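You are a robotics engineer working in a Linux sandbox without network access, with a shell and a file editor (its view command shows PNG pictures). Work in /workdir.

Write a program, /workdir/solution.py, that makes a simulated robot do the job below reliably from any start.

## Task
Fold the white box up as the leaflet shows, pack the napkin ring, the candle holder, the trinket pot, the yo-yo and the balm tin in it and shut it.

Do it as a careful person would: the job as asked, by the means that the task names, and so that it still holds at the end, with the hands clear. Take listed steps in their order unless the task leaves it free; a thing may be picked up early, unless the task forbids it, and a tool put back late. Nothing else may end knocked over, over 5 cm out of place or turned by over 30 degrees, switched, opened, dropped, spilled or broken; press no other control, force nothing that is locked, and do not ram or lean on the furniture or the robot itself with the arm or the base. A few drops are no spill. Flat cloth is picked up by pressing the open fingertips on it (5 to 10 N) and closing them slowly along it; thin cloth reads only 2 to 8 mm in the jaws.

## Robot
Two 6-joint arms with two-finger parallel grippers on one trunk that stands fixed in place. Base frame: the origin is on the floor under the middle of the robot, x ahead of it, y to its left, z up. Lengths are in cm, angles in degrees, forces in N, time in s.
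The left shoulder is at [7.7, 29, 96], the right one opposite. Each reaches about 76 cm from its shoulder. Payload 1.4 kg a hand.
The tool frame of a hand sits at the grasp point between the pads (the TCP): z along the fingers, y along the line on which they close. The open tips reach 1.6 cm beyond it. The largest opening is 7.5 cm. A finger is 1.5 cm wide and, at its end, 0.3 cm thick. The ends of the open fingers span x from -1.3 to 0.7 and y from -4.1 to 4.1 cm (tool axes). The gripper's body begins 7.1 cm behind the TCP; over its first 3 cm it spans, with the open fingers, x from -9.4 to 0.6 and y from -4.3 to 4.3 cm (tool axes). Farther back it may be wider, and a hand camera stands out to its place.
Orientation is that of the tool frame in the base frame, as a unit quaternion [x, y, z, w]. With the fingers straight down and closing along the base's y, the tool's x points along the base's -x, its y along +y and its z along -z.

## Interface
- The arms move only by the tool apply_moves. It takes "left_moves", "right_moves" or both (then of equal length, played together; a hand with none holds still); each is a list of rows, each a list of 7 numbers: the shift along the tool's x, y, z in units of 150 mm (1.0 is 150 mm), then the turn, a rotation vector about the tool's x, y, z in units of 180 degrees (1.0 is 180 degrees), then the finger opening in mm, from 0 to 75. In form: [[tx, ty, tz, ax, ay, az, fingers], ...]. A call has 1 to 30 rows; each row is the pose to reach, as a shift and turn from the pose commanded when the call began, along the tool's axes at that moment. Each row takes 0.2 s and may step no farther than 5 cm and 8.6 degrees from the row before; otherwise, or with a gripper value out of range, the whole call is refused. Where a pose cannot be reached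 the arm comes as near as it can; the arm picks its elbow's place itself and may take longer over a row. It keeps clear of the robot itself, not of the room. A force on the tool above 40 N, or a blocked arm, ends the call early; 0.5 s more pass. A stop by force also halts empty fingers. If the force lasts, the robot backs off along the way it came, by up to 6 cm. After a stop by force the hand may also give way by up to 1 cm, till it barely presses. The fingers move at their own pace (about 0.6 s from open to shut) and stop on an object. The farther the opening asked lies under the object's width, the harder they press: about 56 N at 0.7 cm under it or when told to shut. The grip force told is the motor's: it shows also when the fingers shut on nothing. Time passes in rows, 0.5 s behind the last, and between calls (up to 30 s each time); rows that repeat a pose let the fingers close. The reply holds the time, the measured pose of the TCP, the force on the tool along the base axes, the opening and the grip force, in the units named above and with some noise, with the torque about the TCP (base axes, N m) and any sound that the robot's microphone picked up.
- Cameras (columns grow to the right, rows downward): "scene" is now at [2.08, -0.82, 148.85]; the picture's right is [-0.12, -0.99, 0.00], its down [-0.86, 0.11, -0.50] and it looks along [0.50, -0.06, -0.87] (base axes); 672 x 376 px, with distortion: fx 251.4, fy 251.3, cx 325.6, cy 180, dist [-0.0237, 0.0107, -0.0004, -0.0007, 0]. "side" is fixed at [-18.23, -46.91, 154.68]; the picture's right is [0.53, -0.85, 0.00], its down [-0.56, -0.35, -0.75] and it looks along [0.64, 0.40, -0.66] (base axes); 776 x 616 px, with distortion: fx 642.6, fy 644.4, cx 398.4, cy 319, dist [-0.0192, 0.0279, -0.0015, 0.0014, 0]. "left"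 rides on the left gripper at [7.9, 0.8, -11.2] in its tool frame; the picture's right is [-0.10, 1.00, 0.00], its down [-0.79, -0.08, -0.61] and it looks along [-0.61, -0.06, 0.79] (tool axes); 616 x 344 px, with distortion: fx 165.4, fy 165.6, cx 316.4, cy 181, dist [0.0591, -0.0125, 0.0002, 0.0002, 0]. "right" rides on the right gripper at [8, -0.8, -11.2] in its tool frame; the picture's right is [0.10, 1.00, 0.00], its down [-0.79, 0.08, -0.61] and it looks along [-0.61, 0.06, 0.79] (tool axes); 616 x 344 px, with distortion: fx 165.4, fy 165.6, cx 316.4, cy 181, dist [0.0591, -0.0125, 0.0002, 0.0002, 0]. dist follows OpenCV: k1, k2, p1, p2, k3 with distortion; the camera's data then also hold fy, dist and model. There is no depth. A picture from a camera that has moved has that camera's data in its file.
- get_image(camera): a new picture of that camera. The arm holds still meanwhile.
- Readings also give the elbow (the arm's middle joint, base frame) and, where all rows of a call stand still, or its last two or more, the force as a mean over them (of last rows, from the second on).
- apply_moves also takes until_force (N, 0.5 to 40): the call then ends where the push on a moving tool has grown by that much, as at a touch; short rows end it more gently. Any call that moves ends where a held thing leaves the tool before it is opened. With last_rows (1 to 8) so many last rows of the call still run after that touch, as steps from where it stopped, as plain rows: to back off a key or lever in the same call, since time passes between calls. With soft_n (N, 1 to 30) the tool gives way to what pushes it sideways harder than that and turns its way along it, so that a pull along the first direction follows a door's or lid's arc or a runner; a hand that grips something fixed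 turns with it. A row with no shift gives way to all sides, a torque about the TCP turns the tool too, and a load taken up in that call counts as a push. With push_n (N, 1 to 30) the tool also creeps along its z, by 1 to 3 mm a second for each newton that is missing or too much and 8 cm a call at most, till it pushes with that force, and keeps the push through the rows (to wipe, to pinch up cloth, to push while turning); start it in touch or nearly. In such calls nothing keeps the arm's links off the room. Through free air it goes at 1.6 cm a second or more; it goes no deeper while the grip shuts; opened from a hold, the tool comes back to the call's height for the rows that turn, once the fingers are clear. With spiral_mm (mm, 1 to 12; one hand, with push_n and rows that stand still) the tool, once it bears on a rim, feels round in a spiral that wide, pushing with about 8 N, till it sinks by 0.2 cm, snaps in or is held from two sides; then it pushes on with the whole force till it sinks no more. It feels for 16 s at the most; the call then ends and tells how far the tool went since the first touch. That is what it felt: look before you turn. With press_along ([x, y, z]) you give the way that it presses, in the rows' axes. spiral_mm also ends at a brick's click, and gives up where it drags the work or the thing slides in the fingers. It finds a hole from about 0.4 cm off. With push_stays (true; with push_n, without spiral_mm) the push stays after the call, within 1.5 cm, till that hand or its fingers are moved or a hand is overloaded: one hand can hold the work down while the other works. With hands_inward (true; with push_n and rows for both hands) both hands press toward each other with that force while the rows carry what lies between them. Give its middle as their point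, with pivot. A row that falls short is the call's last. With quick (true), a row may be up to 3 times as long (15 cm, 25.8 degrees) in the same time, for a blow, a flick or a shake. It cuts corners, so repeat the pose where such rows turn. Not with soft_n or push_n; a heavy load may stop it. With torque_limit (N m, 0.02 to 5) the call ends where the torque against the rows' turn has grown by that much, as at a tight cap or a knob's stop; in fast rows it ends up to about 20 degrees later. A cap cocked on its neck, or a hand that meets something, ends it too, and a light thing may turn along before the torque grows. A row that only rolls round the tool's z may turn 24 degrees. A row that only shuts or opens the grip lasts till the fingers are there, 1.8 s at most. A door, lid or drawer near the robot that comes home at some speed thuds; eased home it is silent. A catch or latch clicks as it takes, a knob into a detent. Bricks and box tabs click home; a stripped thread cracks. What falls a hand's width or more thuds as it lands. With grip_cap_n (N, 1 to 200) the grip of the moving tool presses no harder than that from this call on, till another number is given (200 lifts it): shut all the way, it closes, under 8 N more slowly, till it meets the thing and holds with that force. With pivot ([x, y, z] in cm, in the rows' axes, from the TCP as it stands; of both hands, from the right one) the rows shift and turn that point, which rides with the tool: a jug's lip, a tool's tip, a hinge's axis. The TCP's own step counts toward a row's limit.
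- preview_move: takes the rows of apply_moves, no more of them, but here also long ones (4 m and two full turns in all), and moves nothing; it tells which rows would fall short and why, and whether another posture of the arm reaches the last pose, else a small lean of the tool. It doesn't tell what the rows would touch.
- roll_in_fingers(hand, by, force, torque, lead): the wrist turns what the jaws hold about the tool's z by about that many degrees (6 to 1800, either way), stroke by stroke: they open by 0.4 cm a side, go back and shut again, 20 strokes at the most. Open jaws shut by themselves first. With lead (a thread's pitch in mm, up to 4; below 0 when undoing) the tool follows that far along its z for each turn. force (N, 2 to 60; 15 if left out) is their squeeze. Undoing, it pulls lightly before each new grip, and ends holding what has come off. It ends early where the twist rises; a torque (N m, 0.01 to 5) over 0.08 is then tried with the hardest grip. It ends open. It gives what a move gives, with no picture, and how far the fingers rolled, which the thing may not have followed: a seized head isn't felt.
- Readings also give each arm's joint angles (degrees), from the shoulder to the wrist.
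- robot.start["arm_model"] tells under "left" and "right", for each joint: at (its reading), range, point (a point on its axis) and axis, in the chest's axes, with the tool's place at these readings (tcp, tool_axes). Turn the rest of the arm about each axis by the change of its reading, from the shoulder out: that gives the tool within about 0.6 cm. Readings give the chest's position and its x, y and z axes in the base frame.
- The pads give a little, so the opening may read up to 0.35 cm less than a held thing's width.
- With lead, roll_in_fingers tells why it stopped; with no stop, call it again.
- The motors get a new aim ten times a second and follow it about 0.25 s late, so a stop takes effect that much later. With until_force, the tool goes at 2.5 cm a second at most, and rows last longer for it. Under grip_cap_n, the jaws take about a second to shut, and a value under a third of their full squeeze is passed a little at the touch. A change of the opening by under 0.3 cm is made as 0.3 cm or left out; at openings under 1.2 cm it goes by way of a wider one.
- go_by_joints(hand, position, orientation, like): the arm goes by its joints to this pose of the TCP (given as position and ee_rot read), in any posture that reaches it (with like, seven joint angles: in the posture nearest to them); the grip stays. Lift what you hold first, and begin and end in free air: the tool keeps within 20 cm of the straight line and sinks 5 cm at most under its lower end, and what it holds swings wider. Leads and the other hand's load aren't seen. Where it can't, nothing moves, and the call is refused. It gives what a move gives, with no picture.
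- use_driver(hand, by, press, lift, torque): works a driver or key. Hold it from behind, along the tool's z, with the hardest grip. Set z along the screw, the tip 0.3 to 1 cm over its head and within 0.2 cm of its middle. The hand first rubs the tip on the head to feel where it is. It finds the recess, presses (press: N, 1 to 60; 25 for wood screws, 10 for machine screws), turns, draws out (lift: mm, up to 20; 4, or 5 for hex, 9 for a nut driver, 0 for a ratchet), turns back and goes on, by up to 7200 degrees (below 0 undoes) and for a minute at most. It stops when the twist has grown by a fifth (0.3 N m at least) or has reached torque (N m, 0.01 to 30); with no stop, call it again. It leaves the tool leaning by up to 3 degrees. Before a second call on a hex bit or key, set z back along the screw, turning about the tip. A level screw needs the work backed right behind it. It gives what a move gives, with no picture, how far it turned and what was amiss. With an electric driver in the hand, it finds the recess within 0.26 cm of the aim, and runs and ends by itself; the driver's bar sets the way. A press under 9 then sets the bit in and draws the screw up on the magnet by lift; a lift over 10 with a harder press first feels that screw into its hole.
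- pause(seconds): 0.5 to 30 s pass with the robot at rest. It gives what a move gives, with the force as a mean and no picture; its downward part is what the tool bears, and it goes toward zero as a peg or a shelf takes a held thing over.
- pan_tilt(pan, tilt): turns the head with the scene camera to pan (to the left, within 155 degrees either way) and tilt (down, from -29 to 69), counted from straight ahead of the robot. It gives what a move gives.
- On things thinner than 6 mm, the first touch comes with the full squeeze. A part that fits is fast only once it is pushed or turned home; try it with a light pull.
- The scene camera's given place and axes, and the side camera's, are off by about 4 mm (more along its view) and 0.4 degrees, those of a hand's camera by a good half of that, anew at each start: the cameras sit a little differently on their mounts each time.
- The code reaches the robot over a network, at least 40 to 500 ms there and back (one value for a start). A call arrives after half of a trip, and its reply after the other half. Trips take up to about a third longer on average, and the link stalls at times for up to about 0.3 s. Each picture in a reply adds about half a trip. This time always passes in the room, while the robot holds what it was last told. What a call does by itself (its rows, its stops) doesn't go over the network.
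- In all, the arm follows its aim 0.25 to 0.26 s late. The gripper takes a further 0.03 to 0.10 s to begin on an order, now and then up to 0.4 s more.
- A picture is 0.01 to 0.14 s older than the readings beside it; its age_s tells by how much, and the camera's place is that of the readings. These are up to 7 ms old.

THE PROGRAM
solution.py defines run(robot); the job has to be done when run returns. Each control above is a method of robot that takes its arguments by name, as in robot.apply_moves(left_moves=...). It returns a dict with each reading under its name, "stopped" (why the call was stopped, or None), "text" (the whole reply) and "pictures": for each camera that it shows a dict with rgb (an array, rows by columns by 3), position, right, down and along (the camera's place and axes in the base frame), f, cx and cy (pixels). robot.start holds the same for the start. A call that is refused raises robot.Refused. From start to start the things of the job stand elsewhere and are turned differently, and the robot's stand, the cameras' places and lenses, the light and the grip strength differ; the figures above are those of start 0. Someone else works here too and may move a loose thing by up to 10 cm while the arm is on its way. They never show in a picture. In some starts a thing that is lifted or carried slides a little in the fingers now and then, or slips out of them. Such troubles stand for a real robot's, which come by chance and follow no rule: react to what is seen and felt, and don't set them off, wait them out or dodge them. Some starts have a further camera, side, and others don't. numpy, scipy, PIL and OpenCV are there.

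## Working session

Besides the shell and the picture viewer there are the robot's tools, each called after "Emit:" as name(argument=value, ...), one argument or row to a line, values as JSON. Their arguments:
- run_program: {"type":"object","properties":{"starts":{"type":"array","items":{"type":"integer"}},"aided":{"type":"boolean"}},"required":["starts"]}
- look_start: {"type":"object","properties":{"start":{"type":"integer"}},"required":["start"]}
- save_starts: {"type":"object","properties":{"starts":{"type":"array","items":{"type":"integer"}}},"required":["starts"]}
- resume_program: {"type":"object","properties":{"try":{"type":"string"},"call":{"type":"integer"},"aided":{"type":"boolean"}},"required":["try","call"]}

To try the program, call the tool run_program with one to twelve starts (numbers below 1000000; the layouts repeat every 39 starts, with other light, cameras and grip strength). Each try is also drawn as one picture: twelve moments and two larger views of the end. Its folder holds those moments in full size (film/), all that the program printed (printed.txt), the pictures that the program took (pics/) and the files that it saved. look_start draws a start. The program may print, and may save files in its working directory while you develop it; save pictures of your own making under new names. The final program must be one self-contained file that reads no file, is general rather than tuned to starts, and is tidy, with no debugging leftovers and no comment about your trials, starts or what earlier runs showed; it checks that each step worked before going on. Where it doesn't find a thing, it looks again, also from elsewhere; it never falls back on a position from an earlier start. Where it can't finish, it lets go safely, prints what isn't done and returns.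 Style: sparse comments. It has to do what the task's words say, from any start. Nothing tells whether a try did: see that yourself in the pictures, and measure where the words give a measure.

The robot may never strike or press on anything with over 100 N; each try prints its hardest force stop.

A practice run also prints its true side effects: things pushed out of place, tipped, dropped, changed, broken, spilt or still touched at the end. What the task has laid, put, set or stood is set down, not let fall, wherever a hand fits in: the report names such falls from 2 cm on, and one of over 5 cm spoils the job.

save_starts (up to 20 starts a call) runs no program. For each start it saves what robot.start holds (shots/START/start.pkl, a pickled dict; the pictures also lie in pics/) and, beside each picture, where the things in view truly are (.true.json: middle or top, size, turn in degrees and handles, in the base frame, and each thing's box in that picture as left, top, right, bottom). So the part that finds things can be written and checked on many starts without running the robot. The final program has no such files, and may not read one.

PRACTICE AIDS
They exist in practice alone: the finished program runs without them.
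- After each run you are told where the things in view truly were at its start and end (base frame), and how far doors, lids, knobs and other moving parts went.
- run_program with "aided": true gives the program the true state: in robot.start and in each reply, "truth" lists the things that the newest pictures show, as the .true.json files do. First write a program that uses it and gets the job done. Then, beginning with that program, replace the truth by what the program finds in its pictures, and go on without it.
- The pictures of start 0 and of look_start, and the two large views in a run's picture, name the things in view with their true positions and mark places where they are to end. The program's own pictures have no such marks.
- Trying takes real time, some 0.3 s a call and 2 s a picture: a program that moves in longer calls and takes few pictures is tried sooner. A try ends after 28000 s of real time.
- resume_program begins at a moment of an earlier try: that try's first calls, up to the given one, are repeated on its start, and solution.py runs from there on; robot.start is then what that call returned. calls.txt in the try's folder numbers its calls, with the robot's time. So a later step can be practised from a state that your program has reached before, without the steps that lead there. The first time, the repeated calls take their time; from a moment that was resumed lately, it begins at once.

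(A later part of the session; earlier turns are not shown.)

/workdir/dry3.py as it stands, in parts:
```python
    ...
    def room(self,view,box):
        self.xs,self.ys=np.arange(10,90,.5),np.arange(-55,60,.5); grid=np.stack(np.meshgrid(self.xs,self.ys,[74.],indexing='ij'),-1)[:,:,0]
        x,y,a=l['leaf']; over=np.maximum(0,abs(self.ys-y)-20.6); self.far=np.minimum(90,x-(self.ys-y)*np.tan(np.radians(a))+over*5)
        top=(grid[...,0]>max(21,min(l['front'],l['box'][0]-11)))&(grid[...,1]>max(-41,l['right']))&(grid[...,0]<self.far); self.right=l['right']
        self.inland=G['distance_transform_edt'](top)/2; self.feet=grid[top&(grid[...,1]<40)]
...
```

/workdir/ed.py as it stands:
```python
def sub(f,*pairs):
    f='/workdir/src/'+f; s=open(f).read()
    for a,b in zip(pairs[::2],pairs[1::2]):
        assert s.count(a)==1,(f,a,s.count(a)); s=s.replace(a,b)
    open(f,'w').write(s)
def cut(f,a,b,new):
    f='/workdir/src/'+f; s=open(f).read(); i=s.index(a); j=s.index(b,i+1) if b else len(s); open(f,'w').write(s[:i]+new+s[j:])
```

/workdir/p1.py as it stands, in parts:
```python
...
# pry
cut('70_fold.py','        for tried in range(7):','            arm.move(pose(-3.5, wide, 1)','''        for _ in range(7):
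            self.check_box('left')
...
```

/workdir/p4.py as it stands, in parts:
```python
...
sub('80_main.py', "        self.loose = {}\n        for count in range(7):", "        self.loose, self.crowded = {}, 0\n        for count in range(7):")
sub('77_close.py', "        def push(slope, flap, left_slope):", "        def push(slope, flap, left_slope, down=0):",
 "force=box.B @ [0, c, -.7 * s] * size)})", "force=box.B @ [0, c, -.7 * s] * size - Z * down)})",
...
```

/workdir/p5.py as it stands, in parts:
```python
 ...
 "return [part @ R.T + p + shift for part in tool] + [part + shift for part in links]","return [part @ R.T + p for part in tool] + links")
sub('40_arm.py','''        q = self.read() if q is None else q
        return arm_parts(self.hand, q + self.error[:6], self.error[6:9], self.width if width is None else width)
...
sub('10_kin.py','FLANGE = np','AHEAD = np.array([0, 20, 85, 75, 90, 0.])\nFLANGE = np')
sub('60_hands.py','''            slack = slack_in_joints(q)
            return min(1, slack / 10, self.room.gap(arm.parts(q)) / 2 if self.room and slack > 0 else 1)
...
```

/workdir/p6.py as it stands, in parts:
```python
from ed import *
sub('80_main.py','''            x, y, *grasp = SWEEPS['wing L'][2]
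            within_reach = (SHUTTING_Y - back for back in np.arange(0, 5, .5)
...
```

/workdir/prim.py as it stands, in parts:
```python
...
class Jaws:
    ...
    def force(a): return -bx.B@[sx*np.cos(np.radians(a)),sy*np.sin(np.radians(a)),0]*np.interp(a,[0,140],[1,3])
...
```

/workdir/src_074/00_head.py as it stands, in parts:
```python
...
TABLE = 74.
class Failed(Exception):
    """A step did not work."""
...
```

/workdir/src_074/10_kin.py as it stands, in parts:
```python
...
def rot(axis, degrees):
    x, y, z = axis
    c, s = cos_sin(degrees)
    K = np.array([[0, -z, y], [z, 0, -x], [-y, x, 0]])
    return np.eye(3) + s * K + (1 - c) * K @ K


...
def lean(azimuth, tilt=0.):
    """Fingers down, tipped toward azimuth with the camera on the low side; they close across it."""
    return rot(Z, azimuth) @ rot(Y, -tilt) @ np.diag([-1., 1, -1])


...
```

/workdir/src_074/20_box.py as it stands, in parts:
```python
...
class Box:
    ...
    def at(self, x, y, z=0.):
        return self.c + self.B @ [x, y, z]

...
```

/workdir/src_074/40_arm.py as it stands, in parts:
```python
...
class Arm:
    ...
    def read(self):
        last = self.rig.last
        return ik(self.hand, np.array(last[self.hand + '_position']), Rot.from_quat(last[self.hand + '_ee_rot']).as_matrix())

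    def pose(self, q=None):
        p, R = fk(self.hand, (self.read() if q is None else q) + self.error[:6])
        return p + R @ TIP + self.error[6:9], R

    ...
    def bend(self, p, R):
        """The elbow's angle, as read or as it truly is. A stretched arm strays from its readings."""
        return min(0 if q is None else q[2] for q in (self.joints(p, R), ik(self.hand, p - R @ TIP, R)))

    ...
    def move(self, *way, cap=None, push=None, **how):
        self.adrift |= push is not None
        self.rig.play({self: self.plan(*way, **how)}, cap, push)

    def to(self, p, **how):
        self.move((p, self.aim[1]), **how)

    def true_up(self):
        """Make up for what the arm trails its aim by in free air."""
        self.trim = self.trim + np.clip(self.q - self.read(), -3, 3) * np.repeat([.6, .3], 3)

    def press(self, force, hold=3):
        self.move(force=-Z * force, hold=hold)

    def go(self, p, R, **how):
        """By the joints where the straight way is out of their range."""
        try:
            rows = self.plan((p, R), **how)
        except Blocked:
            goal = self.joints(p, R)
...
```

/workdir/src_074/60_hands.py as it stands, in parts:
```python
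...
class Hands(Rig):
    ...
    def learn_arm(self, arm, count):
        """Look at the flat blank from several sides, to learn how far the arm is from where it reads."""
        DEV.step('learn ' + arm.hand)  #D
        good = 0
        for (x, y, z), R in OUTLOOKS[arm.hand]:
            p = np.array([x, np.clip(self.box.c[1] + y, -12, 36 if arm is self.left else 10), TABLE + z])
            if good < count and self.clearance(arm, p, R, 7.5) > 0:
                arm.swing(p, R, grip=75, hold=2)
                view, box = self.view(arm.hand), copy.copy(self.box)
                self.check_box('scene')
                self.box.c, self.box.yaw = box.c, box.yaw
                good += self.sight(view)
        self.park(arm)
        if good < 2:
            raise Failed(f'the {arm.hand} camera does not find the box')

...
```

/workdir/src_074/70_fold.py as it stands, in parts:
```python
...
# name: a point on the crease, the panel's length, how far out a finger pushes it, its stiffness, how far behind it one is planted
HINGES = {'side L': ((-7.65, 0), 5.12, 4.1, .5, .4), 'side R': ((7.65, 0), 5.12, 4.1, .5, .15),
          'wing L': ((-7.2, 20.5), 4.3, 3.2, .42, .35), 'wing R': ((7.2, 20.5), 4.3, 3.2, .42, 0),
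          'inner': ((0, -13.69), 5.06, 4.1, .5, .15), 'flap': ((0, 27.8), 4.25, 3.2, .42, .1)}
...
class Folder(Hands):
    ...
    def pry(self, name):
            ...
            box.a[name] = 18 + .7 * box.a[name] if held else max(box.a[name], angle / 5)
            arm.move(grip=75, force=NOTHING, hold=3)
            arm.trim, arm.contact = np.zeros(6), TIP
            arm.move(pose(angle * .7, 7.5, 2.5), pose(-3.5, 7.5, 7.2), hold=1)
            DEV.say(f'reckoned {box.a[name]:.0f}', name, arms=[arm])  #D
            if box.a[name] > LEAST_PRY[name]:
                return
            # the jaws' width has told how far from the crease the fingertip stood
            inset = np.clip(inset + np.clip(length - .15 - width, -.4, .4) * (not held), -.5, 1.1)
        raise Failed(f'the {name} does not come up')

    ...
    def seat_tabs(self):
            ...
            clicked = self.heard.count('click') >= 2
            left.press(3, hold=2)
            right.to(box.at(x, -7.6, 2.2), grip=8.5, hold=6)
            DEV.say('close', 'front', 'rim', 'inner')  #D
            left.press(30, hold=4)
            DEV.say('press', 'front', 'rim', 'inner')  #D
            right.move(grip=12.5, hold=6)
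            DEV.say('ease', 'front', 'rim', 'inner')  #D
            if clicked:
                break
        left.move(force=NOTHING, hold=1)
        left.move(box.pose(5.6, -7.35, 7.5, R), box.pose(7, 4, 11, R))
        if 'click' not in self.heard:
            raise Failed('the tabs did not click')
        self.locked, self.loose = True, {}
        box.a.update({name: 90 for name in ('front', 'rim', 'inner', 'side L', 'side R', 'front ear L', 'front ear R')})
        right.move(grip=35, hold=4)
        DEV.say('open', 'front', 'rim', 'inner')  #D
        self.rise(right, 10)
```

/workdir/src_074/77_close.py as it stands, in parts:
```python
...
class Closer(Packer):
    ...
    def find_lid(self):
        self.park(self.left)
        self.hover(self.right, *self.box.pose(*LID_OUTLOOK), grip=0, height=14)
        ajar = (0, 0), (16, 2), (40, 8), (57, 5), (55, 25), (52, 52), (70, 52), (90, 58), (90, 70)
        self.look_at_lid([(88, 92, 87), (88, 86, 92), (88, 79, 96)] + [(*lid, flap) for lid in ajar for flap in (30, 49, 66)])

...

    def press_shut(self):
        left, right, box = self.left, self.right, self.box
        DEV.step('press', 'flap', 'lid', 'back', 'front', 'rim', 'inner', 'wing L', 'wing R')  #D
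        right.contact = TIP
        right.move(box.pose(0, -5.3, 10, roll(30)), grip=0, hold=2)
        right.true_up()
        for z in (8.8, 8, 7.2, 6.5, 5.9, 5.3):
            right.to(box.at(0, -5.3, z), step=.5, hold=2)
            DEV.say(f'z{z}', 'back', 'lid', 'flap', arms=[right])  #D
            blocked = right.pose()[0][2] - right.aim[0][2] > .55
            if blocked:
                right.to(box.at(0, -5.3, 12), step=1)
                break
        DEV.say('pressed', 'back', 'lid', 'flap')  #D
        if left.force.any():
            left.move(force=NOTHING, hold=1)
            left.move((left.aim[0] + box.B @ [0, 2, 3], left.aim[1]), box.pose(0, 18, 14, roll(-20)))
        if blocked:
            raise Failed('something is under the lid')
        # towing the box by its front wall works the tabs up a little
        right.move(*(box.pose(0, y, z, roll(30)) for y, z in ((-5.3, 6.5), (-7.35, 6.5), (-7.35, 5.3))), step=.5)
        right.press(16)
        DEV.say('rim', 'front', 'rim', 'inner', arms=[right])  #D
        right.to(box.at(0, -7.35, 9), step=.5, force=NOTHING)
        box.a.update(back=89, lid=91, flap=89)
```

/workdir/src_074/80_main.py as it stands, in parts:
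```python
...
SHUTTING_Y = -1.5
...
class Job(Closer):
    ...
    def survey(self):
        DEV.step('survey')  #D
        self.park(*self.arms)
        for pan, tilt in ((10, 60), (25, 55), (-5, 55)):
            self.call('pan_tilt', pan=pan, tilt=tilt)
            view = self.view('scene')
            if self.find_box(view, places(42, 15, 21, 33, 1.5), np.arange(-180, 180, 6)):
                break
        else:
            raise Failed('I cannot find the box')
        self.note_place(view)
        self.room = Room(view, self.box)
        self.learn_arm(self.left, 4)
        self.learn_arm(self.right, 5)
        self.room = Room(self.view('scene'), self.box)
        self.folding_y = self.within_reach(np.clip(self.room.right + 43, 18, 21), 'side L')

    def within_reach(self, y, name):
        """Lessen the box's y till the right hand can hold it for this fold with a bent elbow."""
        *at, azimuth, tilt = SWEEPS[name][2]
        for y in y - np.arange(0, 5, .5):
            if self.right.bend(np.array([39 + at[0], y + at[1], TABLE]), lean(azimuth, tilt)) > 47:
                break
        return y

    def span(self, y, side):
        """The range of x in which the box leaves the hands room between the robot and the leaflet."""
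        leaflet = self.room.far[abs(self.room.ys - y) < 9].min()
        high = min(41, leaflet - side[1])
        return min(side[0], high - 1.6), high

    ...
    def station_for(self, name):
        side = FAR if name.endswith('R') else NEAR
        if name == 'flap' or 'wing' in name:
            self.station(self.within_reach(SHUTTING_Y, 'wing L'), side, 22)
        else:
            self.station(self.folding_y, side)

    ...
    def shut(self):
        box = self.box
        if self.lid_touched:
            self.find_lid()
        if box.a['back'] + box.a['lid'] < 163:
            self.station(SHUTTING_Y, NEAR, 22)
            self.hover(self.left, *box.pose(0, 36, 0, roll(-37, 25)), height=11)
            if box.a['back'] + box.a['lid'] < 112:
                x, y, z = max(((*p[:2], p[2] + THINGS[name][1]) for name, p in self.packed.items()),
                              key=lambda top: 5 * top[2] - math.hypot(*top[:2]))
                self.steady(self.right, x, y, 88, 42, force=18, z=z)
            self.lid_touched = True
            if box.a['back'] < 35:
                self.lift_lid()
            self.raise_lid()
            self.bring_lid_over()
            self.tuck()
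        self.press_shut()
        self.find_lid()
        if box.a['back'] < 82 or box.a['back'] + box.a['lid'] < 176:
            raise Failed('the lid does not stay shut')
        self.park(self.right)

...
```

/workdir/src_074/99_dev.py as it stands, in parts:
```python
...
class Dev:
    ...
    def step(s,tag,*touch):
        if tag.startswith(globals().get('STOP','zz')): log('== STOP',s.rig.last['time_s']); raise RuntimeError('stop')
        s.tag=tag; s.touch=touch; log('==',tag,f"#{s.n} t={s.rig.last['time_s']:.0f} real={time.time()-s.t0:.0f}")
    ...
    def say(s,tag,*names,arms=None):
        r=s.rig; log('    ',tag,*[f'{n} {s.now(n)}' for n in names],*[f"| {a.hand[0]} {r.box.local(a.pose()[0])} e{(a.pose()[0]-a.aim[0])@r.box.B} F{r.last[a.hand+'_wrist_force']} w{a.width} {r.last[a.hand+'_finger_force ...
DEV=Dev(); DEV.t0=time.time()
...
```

```bash
cd /workdir && cat src/74_pack.py src/35_room.py; cat ed.py; cat build.sh
```

```text
# ---------------------------------------------------------------- packing

# the four corners of the box and its middle, with the tilt at which the tapered fingers clear the walls there
BERTHS = [(1, 1, 33), (-1, 1, 33), (1, -1, 21), (-1, -1, 21), (0, 0, 27)]
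TILTS = {name: tilt for name, (_, _, tilt) in zip(THINGS, BERTHS)}
SEARCHES = [((34, -12, 20), lean(20, 0)), ((29, -24, 17), lean(10, -30)), ((28, -4, 17), lean(45, -30)),
            ((40, 2, 20), lean(30, 20)), ((50, -14, 18), lean(15, 30))]


def bearing(arm, p):
    return np.degrees(np.arctan2(p[1] - 30 * SIDE[arm.hand], p[0] - 6))


class Packer(Folder):
    def locate(self, names):
        """Find things from the head, and from the right hand where that fails."""
        self.park(*self.arms)
        feet = self.room.feet[self.box.distance(self.room.feet) > 1.5]
        for outlook in (None, *SEARCHES):
            if names and outlook:
                self.right.swing(np.add(outlook[0], Z * TABLE), outlook[1], grip=75, hold=2)
            if names:
                view = self.view('right' if outlook else 'scene')
                names = [name for name in names if not self.see(view, name, feet)]
        if names:
            raise Failed('I cannot find the ' + ' and the '.join(names))

    def see(self, view, name, feet, least=.42):
        foot, score = spot(view, name, feet)
        if score > least:
            self.things[name] = foot = pinpoint(view, name, foot)
        DEV.thing(name, foot, score, view.told[0])  #D
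        return score > least

    def look_inside(self, name):
        """Note where in the box a thing lies, if it does."""
        self.hover(self.right, *self.box.pose(0, 0, 0, lean(90, 29)), grip=75, height=11)
        self.look('right')
        feet = self.box.c + cuboid(np.arange(-5.4, 5.5, .3), np.arange(-5.4, 5.5, .3), [CARD]) @ self.box.B.T
        for other in (name, *self.packed):
            foot, score = spot(self.views[-1], other, feet)
            if score > .3:
                self.packed[other] = self.box.local(foot)
            DEV.thing(other, foot, score, 'inside')  #D
        return name in self.packed

    def grip_pose(self, name, foot, azimuth, tilt):
        return foot + Z * (THINGS[name][1] - 1), lean(azimuth, tilt)

    def best_grip(self, name, foot, arms, tilts, turns=range(-135, 136, 15)):
        """The easiest way for the open fingers to stand around a thing at foot: arm, azimuth and tilt."""
        others, width = [n for n in self.things if n != name], min(7.5, 2 * THINGS[name][0] + 1.5)
        ways = [(abs(tilt - 25) / 12 + abs(turn) / 60 + 2 * (arm is self.left), arm, bearing(arm, foot) + turn, tilt)
                for arm in arms for tilt in tilts for turn in turns]
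        best = .15, None
        for _, arm, azimuth, tilt in sorted(ways, key=lambda way: way[0]):
            p, R = self.grip_pose(name, foot, azimuth, tilt)
            gap = self.clearance(arm, p, R, width, others)
            if gap > best[0]:
                gap = min(gap, arm.bend(p, R) / 30 - 1)
            if gap > best[0] and self.clearance(arm, *self.above(arm, p, R, 9), 7.5) > .3:
                best = gap, (arm, azimuth, tilt)
                if gap > .7:
                    break
        return best[1]

    def holds(self, arm, name):
        return abs(arm.width - 2 * THINGS[name][0] + .1) < .5

    def pick(self, name, arm, azimuth, tilt):
        DEV.step(f'pick {name} {arm.hand} {azimuth:.0f} {tilt}')  #D
        was, width = self.things.pop(name), min(75, 20 * THINGS[name][0] + 15)
        near = was + cuboid(np.arange(-13, 13, .4), np.arange(-13, 13, .4), [0.])
        for _ in range(2):
            self.hover(arm, *self.grip_pose(name, was, azimuth, tilt), grip=75)
            view = self.view(arm.hand)
            # in the hand's shadow it matches poorly, which will do if it is just where it was
            if not (self.see(view, name, near[self.box.distance(near) > 1.5])
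                    or self.see(view, name, near[np.linalg.norm(near - was, axis=1) < 1.3], .14)):
                raise Moved(f'the {name} is not where it was')
            off, was = np.linalg.norm(self.things[name] - was), self.things[name]
            if off > 3.5:
                raise Moved(f'the {name} has moved')
            if off < 1.5:
                break
        p, R = self.grip_pose(name, self.things.pop(name), azimuth, tilt)
        arm.move((p + Z * 2.3, R), grip=width, step=2, hold=2, cap=15)
        arm.true_up()
        arm.to(p, step=.8, hold=1)
        arm.move(grip=0, hold=7)
        DEV.say('gripped', arms=[arm])  #D
        if not self.holds(arm, name):
            raise Moved(f'the {name} is not in the fingers')
        self.carried = arm, p, R

    def carry(self, arm, name, foot, azimuth, tilt):
        """Bring the held thing to foot, low but for where walls are in the way; set it down and open the jaws a little."""
        p, R = self.grip_pose(name, foot, azimuth, tilt)
        low = TABLE + THINGS[name][1] - 1
        start, held = self.above(arm, *arm.aim, low - TABLE + 3.2)
        shares = np.linspace(0, 1, 41)
        line = start + (p - start) * [1, 1, 0] * shares[:, None]
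        walled = np.flatnonzero(self.box.distance(line, standing=True) < 6.5)
        k = max(0, walled[0] - 1) if len(walled) else 20
        half, over = held @ turned(turn_of(held.T @ R) * shares[k]), self.above(arm, p, R, low - TABLE + (6.6 if len(walled) else 3.2))
        for way in ([(start, held), (line[k], half)], [(np.r_[line[k, :2], over[0][2]], half), over], [(p + Z * 1.1, R)]):
            arm.move(*way, step=2, turn=5, hold=2)
            DEV.say('carry', arms=[arm])  #D
            if not self.holds(arm, name):
                self.carried = None
                raise Moved(f'the {name} has slipped out')
            arm.true_up()
        self.carried = None
        arm.to(p, step=.4, hold=2)
        DEV.thing(name, foot, 0, 'down')  #D
        arm.move(grip=20 * THINGS[name][0] + 5, hold=4)

    def new_place(self, name, arm, tilt, fits):
        """The nearest bare place that fits and where the right hand can take a thing again, and the azimuth to set it down with."""
        feet = self.room.feet[(self.room.inland[self.room.cell(self.room.feet)] > 4) & (self.room.feet[:, 0] > 28)][::3]
        apart = np.min([np.linalg.norm(feet - p, axis=1) for n, p in self.things.items() if n != name] + [np.full(len(feet), 9)], 0)
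        cost = np.linalg.norm(feet - self.things[name], axis=1) + 5 * (9 - apart)
        good = (apart > 6) & fits(feet) & (np.linalg.norm(feet[:, :2] - [6, -30], axis=1) < 54)
        for foot in feet[good][np.argsort(cost[good])][:240:4]:
            down = self.best_grip(name, foot, [arm], [tilt], range(-90, 91, 30))
            if down and self.best_grip(name, foot, [self.right], [TILTS[name]], range(-90, 91, 30)):
                return foot, down[1]
        return None

    def shift(self, name, fits):
        """Move a thing to a place that fits; false if there is none."""
        for arms in (self.arms, [self.right], [self.left]):
            way = self.best_grip(name, self.things[name], arms, (22, 10, 0, 32, 40, 47, -15, -30, -37))
            place = way and self.new_place(name, way[0], way[2], fits)
            if place:
                break
        else:
            return False
        (arm, _, tilt), (foot, azimuth) = way, place
        self.park(*(other for other in self.arms if other is not arm))
        self.pick(name, *way)
        DEV.step(f'shift {name} to {foot[:2]}')  #D
        self.carry(arm, name, foot, azimuth, tilt)
        self.things[name] = foot
        arm.move(grip=min(75, 20 * THINGS[name][0] + 15), hold=1)
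        self.rise(arm)
        return True

    def berth(self, radius):
        """The first free place that leaves room for the flap, or else the top of what lies there: spot, side and tilt."""
        def overlap(at):
            return max((THINGS[n][0] + radius - np.linalg.norm(p - at) for n, p in self.packed.items()), default=0)

        options = []
        for sx, sy, tilt in BERTHS:
            at = np.array([(4.7 - radius) * sx, {-1: radius / 2 - 4.75, 0: .7, 1: 7 - radius}[sy], CARD])
            if not sx:
                at = min(at + cuboid(np.linspace(-.6, .6, 7), np.linspace(-.6, .6, 7), [0.]), key=overlap)
            options.append((at, sx, tilt, 0) if overlap(at) < .6 else (at + Z * 2.2, 0, tilt, 9 - overlap(at)))
        return min(options, key=lambda option: option[3])[:3]

    def pack(self, name):
        """The fingers don't fit into a corner, so a thing is set down short of it and pushed there."""
        arm, box, radius = self.right, self.box, THINGS[name][0]
        at, sx, tilt = self.berth(radius)
        if not self.best_grip(name, self.things[name], [arm], [tilt]):
            self.shift(name, lambda feet: box.distance(feet) > 8)
        way = self.best_grip(name, self.things[name], [arm], [tilt, TILTS[name]])
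        if way is None:
            raise Failed(f'I cannot reach the {name}')
        self.pick(name, *way)
        DEV.step('pack ' + name)  #D
        self.carry(arm, name, box.at(*at), box.yaw + 90, way[2])
        if sx:
            R = box.B @ rot(Y, -19 * sx) @ lean(90, way[2])
            p = box.at(sx * (8.65 - 3 * radius), at[1], 1.2) - R[:, 1] * sx * (radius + .25)
            arm.move((p, R), step=.3, turn=3, hold=2)
            arm.move((p - box.B @ X * .25 * sx + Z * .3, R), self.above(arm, p - box.B @ X * sx * 2, R, 7), step=1)
        if not self.look_inside(name):
            raise Moved(f'the {name} is not in the box')


# name: radius, height, radius of the clearest rim, and rings of a tint (from, to, tint, spread);
# a second ring's brightness counts from the first one's
THINGS = {
    'balm tin': (2.4, 1.9, 2.4, [(.8, 2., (-.06, -.56, .45), (.08, .28, .5))]),
    'yo-yo': (2.5, 2.1, 2.45, [(.8, 2., (.72, .02, -.52), (.2, .12, .45))]),
    'candle holder': (2.7, 2.1, 1.85, [(.5, 1.4, (-.23, .21, .7), (.07, .07, .45)), (2.15, 2.5, (-.05, -.06, -.45), (.08, .1, .35))]),
    'napkin ring': (2.3, 2., 2.3, [(1.7, 2.05, (-.17, .12, .45), (.07, .07, .45)), (.3, 1., (-.1, .08, -.85), (.18, .15, .4))]),
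    'trinket pot': (2.2, 2.2, 2.2, [(.7, 1.7, (.04, .125, -.42), (.07, .06, .35))])}
LEAFLET_LEAN = .42


def circle(degrees):
    return np.stack([np.cos(np.radians(degrees)), np.sin(np.radians(degrees)), 0 * degrees], -1)


def spot(view, name, feet):
    """Which of these places a thing most likely stands on, and how well it matches."""
    _, height, _, rings = THINGS[name]
    score, level = np.ones(len(feet)), 0
    for low, high, tint, spread in rings:
        ring = (np.linspace(low, high, 3)[:, None, None] * circle(np.arange(0, 360, 30.))).reshape(-1, 3)
        tints, ok = view.tints(feet[:, None] + Z * height + ring)
        like = np.sum(np.sqrt(likeness(tints - level, tint, spread)) * ok, 1) / np.maximum(ok.sum(1), .7 * len(ring))
        score = np.minimum(score, like ** 2)
        level = tints.mean(1, keepdims=True) * Z
    return feet[score.argmax()], score.max()


def pinpoint(view, name, foot):
    """Go by the far half of the top's rim, the only edge that the thing's own side does not blur."""
    _, height, rim, rings = THINGS[name]
    away = foot - view.p
    arc = circle(np.degrees(np.arctan2(away[1], away[0])) + np.arange(-100, 101, 8.))
    gap = max(.15, 1.1 * np.linalg.norm(away) / view.f[0])
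    near = foot + cuboid(np.arange(-1.2, 1.21, .08), np.arange(-1.2, 1.21, .08), [0.])
    (inside, ok), (outside, ok_too) = (view.tints(near[:, None] + Z * height + arc * r) for r in (rim - gap, rim + gap))
    way = unit(np.multiply(rings[0][2], [1, 1, .15]))
    edge = np.sum(np.sqrt(np.clip((inside - outside) @ way, 0, .6)) * ok * ok_too, 1)
    return near[edge.argmax()] if (ok & ok_too).mean() > .6 else foot


class Room:
    """Where there is bare table, and how far the leaflet lets a hand go."""

    def __init__(self, view, box):
        self.xs, self.ys = np.arange(10, 90, .5), np.arange(-55, 60, .5)
        grid = np.stack(np.meshgrid(self.xs, self.ys, [TABLE], indexing='ij'), -1)[:, :, 0]
        tints, ok = view.tints(grid)
        like = likeness(tints, 0, (.1, .1, .9))
        blank = box.distance(grid.reshape(-1, 3)).reshape(like.shape) < 1
        disc = cv2.getStructuringElement(cv2.MORPH_ELLIPSE, (19, 19))
        top = cv2.morphologyEx(((like > .4) & ok | blank).astype(np.uint8), cv2.MORPH_OPEN, np.ones((5, 5), np.uint8))
        top = cv2.morphologyEx(cv2.morphologyEx(top, cv2.MORPH_CLOSE, disc), cv2.MORPH_OPEN, disc)
        labels = cv2.connectedComponents(top)[1]
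        top = labels == labels[self.cell(box.c)]
        self.inland = distance_transform_edt(top) / 2
        beyond = ~top & ok & (self.xs[:, None] > 42)
        self.far = np.where(top.any(0) & beyond.any(0), self.xs[beyond.argmax(0)], 90)
        self.right = self.ys[np.argmax(top.sum(0) > 60)]
        self.far[self.ys < self.right + 4] = 90
        near_top = (distance_transform_edt(~top) < 8) & (self.xs[:, None] < self.far - 1) & (self.ys < 40)
        self.feet = grid[near_top]

    def cell(self, P):
        return tuple(np.clip(np.rint((P[..., k] - axis[0]) * 2).astype(int), 0, len(axis) - 1) for k, axis in enumerate((self.xs, self.ys)))

    def to_leaflet(self, P):
        aside = np.arange(-6, 7)
        ahead = self.far[self.cell(P[:, None] + aside[:, None] * Y)[1]] + (P[:, 2:] - TABLE) * LEAFLET_LEAN - P[:, :1]
        return np.maximum(.9 * ahead, abs(aside)).min()

    def gap(self, parts):
        """The least distance of an arm from leaflet, platform and table; the fingers may touch the table."""
        hand = np.concatenate(parts[:6])
        platform = np.maximum(0, np.c_[hand[:, 0] - 17.3, abs(hand[:, 1]) - 45.5, abs(hand[:, 2] - 86.5) - 3])
        return min(self.to_leaflet(np.concatenate(parts[:6] + parts[8:])), np.linalg.norm(platform, axis=1).min(),
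                   np.concatenate(parts[2:6])[:, 2].min() - TABLE + 1)


def sub(f,*pairs):
    f='/workdir/src/'+f; s=open(f).read()
    for a,b in zip(pairs[::2],pairs[1::2]):
        assert s.count(a)==1,(f,a,s.count(a)); s=s.replace(a,b)
    open(f,'w').write(s)
def cut(f,a,b,new):
    f='/workdir/src/'+f; s=open(f).read(); i=s.index(a); j=s.index(b,i+1) if b else len(s); open(f,'w').write(s[:i]+new+s[j:])
#!/bin/bash
# build.sh [extra.py|-] [try tapeidx]   dev build;  build.sh final
cd /workdir
if [ "$1" = final ]; then cat src/[0-8]*.py | grep -v '#D$' > solution.py; exit; fi
cat src/[0-8]*.py > solution.py
if [ -n "$1" ] && [ "$1" != - ]; then cat $1 >> solution.py; fi
if [ -n "$2" ]; then echo "RESUME=('$2',$3)" >> solution.py; else echo "RESUME=None" >> solution.py; fi
cat src/99_dev.py >> solution.py
```

```bash
cd /workdir && cat > p8.py <<'EOF'
from ed import *
sub('80_main.py',
"""self.within_reach(np.clip(self.room.right + 43, 18, 21), 'side L')""",
"""self.within_reach(np.clip(self.room.right + 43, 18, 21), (7.5, -3.8, 3.3), lean(86, 44), 43)""",
"""self.within_reach(SHUTTING_Y, 'wing L')""", """self.within_reach(SHUTTING_Y, (3, 17, 0), lean(72, 29), 47)""",
"""        self.press_shut()
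        self.find_lid()
        if box.a['back'] < 82 or box.a['back'] + box.a['lid'] < 176:
            raise Failed('the lid does not stay shut')
""",
"""        for press in (self.press_lid, self.press_rim):
            press()
            self.find_lid()
            if box.a['back'] < 82 or box.a['back'] + box.a['lid'] < 176:
                raise Failed('the lid does not stay shut')
""")
cut('80_main.py', "    def within_reach", "    def span", '''    def within_reach(self, y, at, R, bend):
        """Lessen the box's y till the right hand gets to this place on it with its elbow bent so far."""
        for y in y - np.arange(0, 5, .5):
            if self.right.bend(np.add(at, [39, y, TABLE]), R) > bend:
                break
        return y

''')
sub('60_hands.py', "36 if arm is self.left else 10", "36 if arm is self.left else 7")
sub('70_fold.py', "4.1, .5, .4), 'side R': ((7.65, 0), 5.12, 4.1, .5, .15)", "4.1, .5, .05), 'side R': ((7.65, 0), 5.12, 4.1, .5, .1)",
 "3.2, .42, .35), 'wing R': ((7.2, 20.5), 4.3, 3.2, .42, 0)", "3.2, .42, 0), 'wing R': ((7.2, 20.5), 4.3, 3.2, .42, -.05)",
 "length - .15 - width", "length - .25 - width",
"""            if clicked:
                break
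""", """            if clicked:
                left.top_up(29)
                DEV.say('top up', 'front', 'rim', 'inner', arms=[left])  #D
                break
""")
sub('40_arm.py', """        self.move(force=-Z * force, hold=hold)
""", '''        self.move(force=-Z * force, hold=hold)

    def top_up(self, force):
        """Press harder by what the reading lacks."""
        lack = force - self.rig.last[self.hand + '_wrist_force'][2]
        self.press(np.clip(1.3 * lack, 0, 9) - self.force[2], hold=4)
''')
sub('77_close.py', "def press_shut", "def press_lid")
cut('77_close.py', "        # towing the box by its front wall", None, '''        box.a.update(back=89, lid=91, flap=89)

    def press_rim(self):
        """Towing the box by its front wall works the tabs up a little."""
        arm, box, R = self.right, self.box, rot(Y, -5) @ lean(90, -4)
        DEV.step('rim', 'flap', 'lid', 'back', 'front', 'rim', 'inner')  #D
        arm.move(box.pose(0, -7.55, 11, R), box.pose(0, -7.55, 7.2, R), hold=2)
        arm.true_up()
        arm.to(box.at(0, -7.55, 5.6), step=.3)
        arm.press(26, hold=4)
        DEV.say('press', 'front', 'rim', 'inner', arms=[arm])  #D
        arm.top_up(29)
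        DEV.say('top up', 'front', 'rim', 'inner', arms=[arm])  #D


''')
EOF
python3 p8.py && tail -c 300 src/77_close.py; head -c 200 src/80_main.py; sed -n 1,200p dry3.py; cat src/99_dev.py
```

```text
1, R), box.pose(0, -7.55, 7.2, R), hold=2)
        arm.true_up()
        arm.to(box.at(0, -7.55, 5.6), step=.3)
        arm.press(26, hold=4)
        DEV.say('press', 'front', 'rim', 'inner', arms=[arm])  #D
        arm.top_up(29)
        DEV.say('top up', 'front', 'rim', 'inner', arms=[arm])  #D




# ---------------------------------------------------------------- the job

# for work at the box's near side, far side and front: its least x, and its least distance from the leaflet
NEAR, FAR, FRO# dry run of the whole job with vision stubbed; prints clearances per step
import sys,pickle,os,copy,numpy as np
from scipy.spatial import cKDTree
from dry2 import Fake,load,tr
Ls=pickle.load(open('/workdir/layouts.pkl','rb'))
SELF=[(0,.8,.3,5),(1,8.2,7.1,2.9),(2,1.5,.5,3),(3,-3.5,-5.8,6.7),(3,8.8,-12,1),(0,-23.8,1.6,9.3),(0,-5.5,-.7,4),(1,5.8,6.7,3.1),(2,-4.5,-2.4,3.6)]
SR=np.array([v[3] for v in SELF]); SK=np.array([v[0]==3 for v in SELF])
def one(s,only=None,quiet=False):
    G=load(); g=type('g',(),G); f=Fake(s); l=Ls[s]; Rig=G['Rig']; DEV=G['DEV']; rot=G['rot']; X,Y,Z=np.eye(3); TH=G['THINGS']
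    def find(self,*a): self.box.c[:2]=l['box'][:2]; self.box.yaw=l['box'][2]; return True
    def room(self,view,box):
        self.xs,self.ys=np.arange(10,90,.5),np.arange(-55,60,.5); grid=np.stack(np.meshgrid(self.xs,self.ys,[74.],indexing='ij'),-1)[:,:,0]
        x,y,a=l['leaf']; over=np.maximum(0,abs(self.ys-y)-20.6); self.far=np.minimum(90,x-(self.ys-y)*np.tan(np.radians(a))+over*5)
        top=(grid[...,0]>max(21,min(l['front'],l['box'][0]-11)))&(grid[...,1]>max(-41,l['right']))&(grid[...,0]<self.far); self.right=l['right']
        self.inland=G['distance_transform_edt'](top)/2; self.feet=grid[top&(grid[...,1]<40)]
    def look(self,*c,loose=None):
        for n in loose or {}:
            if DEV.tag.startswith('pry') and self.box.a[n]<10 and f.pried==DEV.tag: self.box.a[n]=22
            if DEV.tag.startswith('sweep') and n in DEV.tag and self.box.a[n]>40: self.box.a[n]=54 if n=='flap' else 91
            if DEV.tag.startswith('ease') and n in DEV.tag: self.box.a[n]=86
            f.pried=DEV.tag
        return 0
    def see(self,view,name,feet,*_): self.things[name]=np.r_[l['items'][name],74.] if name not in f.was else feet[np.linalg.norm(feet-np.r_[f.was[name]],axis=1).argmin()]; f.seen.add(name); return True
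    f.seen=set(); f.was={}; _pick=G['Packer'].pick
    def pick(self,name,*a): f.was[name]=self.things[name]; _pick(self,name,*a)
    _shift=G['Packer'].shift
    def shift(self,name,*a):
        r=_shift(self,name,*a); f.was[name]=self.things[name]; return r
    G['Packer'].shift=shift
    G['Packer'].pick=pick
    def inside(self,name):
        self.hover(self.right,*self.box.pose(0,0,0,G['lean'](90,29)),grip=75,height=11); sx,sy,_=G['BERTHS'][list(TH).index(name)]; self.packed[name]=np.array([3.9*sx,4.2*sy,.3]); return True
    G['Packer'].look_inside=inside
    OFF=eval(os.environ.get('OFF','None')); _drag=G['Hands'].drag
    def drag(self,*a):
        _drag(self,*a)
        if OFF: self.box.c=self.box.c+[OFF[0],OFF[1],0]; self.box.yaw=OFF[2]
    G['Hands'].drag=drag
    G['Hands'].stroke=lambda self,tip,way:self.left.to(self.left.aim[0]+way*[1,1,0],step=.7)
    G['Closer'].find_lid=lambda *a:0; G['Closer'].look_at_lid=lambda self,states:self.box.a.update(back=90,lid=58)
    def sight(self,*a):
        if os.environ.get('ERR'):
            F=pickle.load(open('/workdir/truefit.pkl','rb')); k=s if os.environ['ERR']=='own' else int(os.environ['ERR'])
            for a in self.arms:
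                if (k,a.hand) in F: a.error=F[k,a.hand][0]; a.aim=a.pose(a.q)
        return 1
    f.pried=0; Rig.find_box=find; Rig.sight=sight; Rig.look=look; Rig.view=lambda *a:0; G['Room'].__init__=room; G['Packer'].see=see; G['Packer'].holds=lambda *a:True
    def spheres(h,q):
        p,R,J,_=G['chain'](h,q); sg=G['SIDE'][h]; A=rot(Z,-sg*q[0])@rot(Y,q[1]+q[2]-90); W=A@rot(Y,q[3]); V=W@rot(Z,sg*(q[4]-90))
        F=[(A,J[3]),(W,J[3]),(V,J[4]),(R,p)]; return np.array([F[k][1]+F[k][0]@[x,0,z] for k,x,z,r in SELF])
    OUT={}
    def hook(r,kw):
        j=DEV.rig; tag=DEV.tag
        for h in G['SIDE']:
            if h+'_moves' in kw and kw[h+'_moves'][-1][6]==0 and tag.startswith(('pry','lift')): r[h+'_width']=5.2 if tag[0]=='p' else .3
        if tag=='front' and kw['right_moves'][-1][6]==0: r['right_width']=1.2
        if tag=='seat': r['heard']='click, click' if j.right.grip==12.5 else ''
        if j.room is None or only is None or not tag.startswith(only): return
        o=OUT.setdefault(tag,{}); n=len(next(iter(DEV.chunk.values())))
        def note(k,d,w=''):
            if d<o.get(k,(99,))[0]: o[k]=(round(float(d),1),w)
        for i in range(n-1,-1,-2):
            P={};S={}
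            for a in j.arms:
                q,w=(DEV.chunk[a.hand][i][7:],DEV.chunk[a.hand][i][6]/10) if a.hand in DEV.chunk else (a.q,a.grip/10)
                parts=a.parts(q,w); P[a.hand]=np.concatenate(parts[:6]); S[a.hand]=spheres(a.hand,q); H=P[a.hand]
                if a.hand not in DEV.chunk: continue
                m=np.minimum(q-G['LIMITS'][:,0],G['LIMITS'][:,1]-q); note('lim',m.min()/4,a.hand[0]+str(m.argmin()+1))
                note('leaf',j.room.to_leaflet(np.concatenate(parts[:6]+parts[8:])),a.hand[0])
                note('plat',np.linalg.norm(np.maximum(0,np.c_[H[:,0]-17.3,abs(H[:,1])-45.5,abs(H[:,2]-86.5)-3]),axis=1).min(),a.hand[0])
                note('table',np.concatenate(parts[2:6])[:,2].min()-74,a.hand[0])
                b=copy.deepcopy(j.box); fr=b.frames()
                for nm,walls in zip(G['PANELS'],G['PANEL_WALLS']):
                    if nm not in DEV.touch and any(abs(b.a[x])>3 for x in G['lineage'](nm)):
                        Q=(H-fr[nm][1])@fr[nm][0]; note('box',np.hypot(np.maximum(0,(Q[:,:2]@walls[:,:2].T+walls[:,2]).max(1)),Q[:,2]).min()-.15,a.hand[0]+' '+nm)
                for nm,p in j.things.items():
                    if nm not in tag and abs(j.box.local(p)[:2]).max()>7.5 and p[2]<74.1 or tag.startswith('pack') and nm not in tag:
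                        d=H-p; note('thing',np.maximum(np.hypot(d[:,0],d[:,1])-TH[nm][0],d[:,2]-TH[nm][1]).min(),a.hand[0]+' '+nm)
            note('hands',cKDTree(P['left']).query(P['right'],distance_upper_bound=9)[0].min())
            note('self',(np.linalg.norm(S['left'][:,None]-S['right'][None],axis=2)-SR[:,None]-SR[None]+50*(SK[:,None]&SK[None])).min())
    f.hook=hook; G['print']=lambda *a:'Stopped' in a[0] and print(s,DEV.tag,a[0][:90]); G['run'](f); t=open('log.txt').read()
    for k,o in OUT.items():
        o=' '.join(f'{a} {d}({w})' for a,(d,w) in o.items() if d<LIMIT)
        if o: print(f'  {k:22}',o)
    print(s,'y',DEV.rig.folding_y,'tows',t.count('== tow'),'dry ok, t=',round(f.now['time_s']),'shifts',t.count('== shift'),'drags',t.count('== drag'),*[l for l in t.splitlines() if 'FAILED' in l][:2]) if 'Traceback' not in t else print(s,DEV.tag,[x.split(' in ')[-1] for x in t[t.index('Traceback'):].splitlines() if 'File' in x][3:],t.splitlines()[-3])
LIMIT=float(os.environ.get('LIMIT',1.5))
if __name__=='__main__':
    only=os.environ.get('ONLY'); only=None if only is None else tuple(only.split(','))
    for s in map(int,sys.argv[1:]): one(s,only)
import pickle, builtins, time, traceback
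np.set_printoptions(precision=2,suppress=True,linewidth=200)
LOG=open('log.txt','w'); DRYRUN='DRY' in globals()
def log(*a): builtins.print(*a,file=LOG,flush=True)
TRUE={'front':'front wall','rim':'wall top','inner':'inner wall','back':'back wall','lid':'lid','flap':'lid flap','side L':'left side','side R':'right side','front ear L':'left front ear','front ear R':'right front ear','back ear L':'left back ear','back ear R':'right back ear','wing L':'left lid wing','wing R':'right lid wing'}
class Dev:
    def __init__(s): s.T={}; s.shots=[]; s.tag=''; s.touch=(); s.n=0; s.rig=None; s.fresh=set()
    def note(s,r):
        for t in r.get('truth') or []: s.T[t['name'].replace('white box ','')]=t; s.fresh.add(t['name'].replace('white box ',''))
    def keep(s,pic,view,parts): s.shots.append(dict(n=s.n,tag=s.tag,p=view.p,R=view.R,slack=view.slack,told=view.told,box=(s.rig.box.c.copy(),s.rig.box.yaw,dict(s.rig.box.a)),arms=[(a.hand,a.read(),a.error.copy(),a.width) for a in s.rig.arms],T=dict(s.T)))
    def step(s,tag,*touch):
        if tag.startswith(globals().get('STOP','zz')): log('== STOP',s.rig.last['time_s']); raise RuntimeError('stop')
        s.tag=tag; s.touch=touch; log('==',tag,f"#{s.n} t={s.rig.last['time_s']:.0f} real={time.time()-s.t0:.0f}")
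    def failed(s):
        s.fails=getattr(s,'fails',0)+1
        if s.fails>globals().get('MAXFAIL',6): raise RuntimeError('too many failures')
    def now(s,n): return s.T.get(TRUE[n],{}).get('now',float('nan'))
    def looked(s,cams,share,count,moved,names):
        b=s.rig.box; t=s.T.get('white box')
        log('  ',f'#{s.n} look',*[c[0] for c in cams],f'{share:.2f}/{count} moved {moved:.2f}',b.c[:2],f'{b.yaw:.1f}',*(['err',b.c[:2]-t['centre'][:2],f"{b.yaw-t['yaw']:.1f}"] if t else []),*[f'| {n} {b.a[n]:.0f} ({s.now(n)})' for n in names])
    def thing(s,name,foot,score,tag):
        b=s.rig.box; t=s.T.get(name); w=s.T.get('white box')
        log('  ',f'#{s.n}',tag,name,foot,f'{score:.2f}',*(['err',foot[:2]-t['centre'][:2],'in box',(np.array(t['centre'])-w['centre'])@rot(Z,w['yaw']),'tilt',t['tilt']] if t and w else []))
    def say(s,tag,*names,arms=None):
        r=s.rig; log('    ',tag,*[f'{n} {s.now(n)}' for n in names],*[f"| {a.hand[0]} {r.box.local(a.pose()[0])} e{(a.pose()[0]-a.aim[0])@r.box.B} F{r.last[a.hand+'_wrist_force']} w{a.width} {r.last[a.hand+'_finger_force']}" for a in (arms or r.arms)],r.last.get('heard') or '')
DEV=Dev(); DEV.t0=time.time()
_init=Rig.__init__
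def _init2(s,robot): DEV.rig=s; _init(s,robot)
Rig.__init__=_init2
class Tape:
    def __init__(s,robot):
        s.r=robot; s.Refused=robot.Refused; s.tape=[]; s.old=[]
        if RESUME: s.old=pickle.load(open(f'/workdir/runs/{RESUME[0]}/tape.pkl','rb'))[:RESUME[1]+1]
        s.start=s.old[0][2] if s.old else robot.start; s.tape.append(('start',{},s.start)); DEV.note(s.start)
    def __getattr__(s,name):
        def call(**kw):
            n=len(s.tape)
            if n<len(s.old):
                assert s.old[n][0]==name,(n,name,s.old[n][0]); r=s.old[n][2]
                for k,v in kw.items():
                    if k.endswith('moves') and (np.shape(v)!=np.shape(s.old[n][1].get(k)) or abs(np.array(v)-s.old[n][1][k]).max()>.004): log('REPLAY DIFFERS',n)
            else: r=getattr(s.r,name)(**kw)
            s.tape.append((name,kw,r)); DEV.n=n; DEV.note(r); return r
        return call
_run=run
def run(robot):
    t=Tape(robot)
    try: _run(t)
    except Exception: log(traceback.format_exc()); print('CRASH')
    log('END real',round(time.time()-DEV.t0),'cpu',round(time.process_time()))
    if not DRYRUN: pickle.dump(t.tape,open('tape.pkl','wb')); pickle.dump(DEV.shots,open('shots.pkl','wb'))
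```

```bash
cd /workdir && python3 - <<'EOF'
s=open('src/77_close.py').read().rstrip('\n')+'\n'; open('src/77_close.py','w').write(s)
EOF
./build.sh && (D=a ERR=own ONLY=rim timeout 550 python3 dry3.py 34 15 25 1 0 2 12 32 > /tmp/a.txt 2>&1 & D=b ERR=own ONLY=rim timeout 550 python3 dry3.py 4 7 24 30 18 33 5 9 > /tmp/b.txt 2>&1; wait); cat /tmp/a.txt /tmp/b.txt
```

```text
34 y 17.5 tows 3 dry ok, t= 1025 shifts 4 drags 1
15 y 18.0 tows 6 dry ok, t= 1273 shifts 3 drags 9
25 y 18.0 tows 2 dry ok, t= 1019 shifts 3 drags 1
1 y 18.0 tows 2 dry ok, t= 977 shifts 1 drags 1
0 y 18.0 tows 2 dry ok, t= 1000 shifts 2 drags 1
2 y 18.0 tows 2 dry ok, t= 1015 shifts 3 drags 1
12 y 18.0 tows 2 dry ok, t= 1031 shifts 3 drags 1
32 y 21.0 tows 2 dry ok, t= 1011 shifts 3 drags 1
4 y 21.0 tows 2 dry ok, t= 1006 shifts 2 drags 1
7 y 21.0 tows 2 dry ok, t= 999 shifts 2 drags 1
24 y 21.0 tows 2 dry ok, t= 989 shifts 3 drags 1
30 y 21.0 tows 2 dry ok, t= 1018 shifts 3 drags 1
18 y 18.0 tows 2 dry ok, t= 913 shifts 0 drags 1
33 y 18.0 tows 2 dry ok, t= 1001 shifts 2 drags 1
5 y 18.0 tows 2 dry ok, t= 1018 shifts 3 drags 1
9 y 18.0 tows 2 dry ok, t= 1012 shifts 3 drags 1
```

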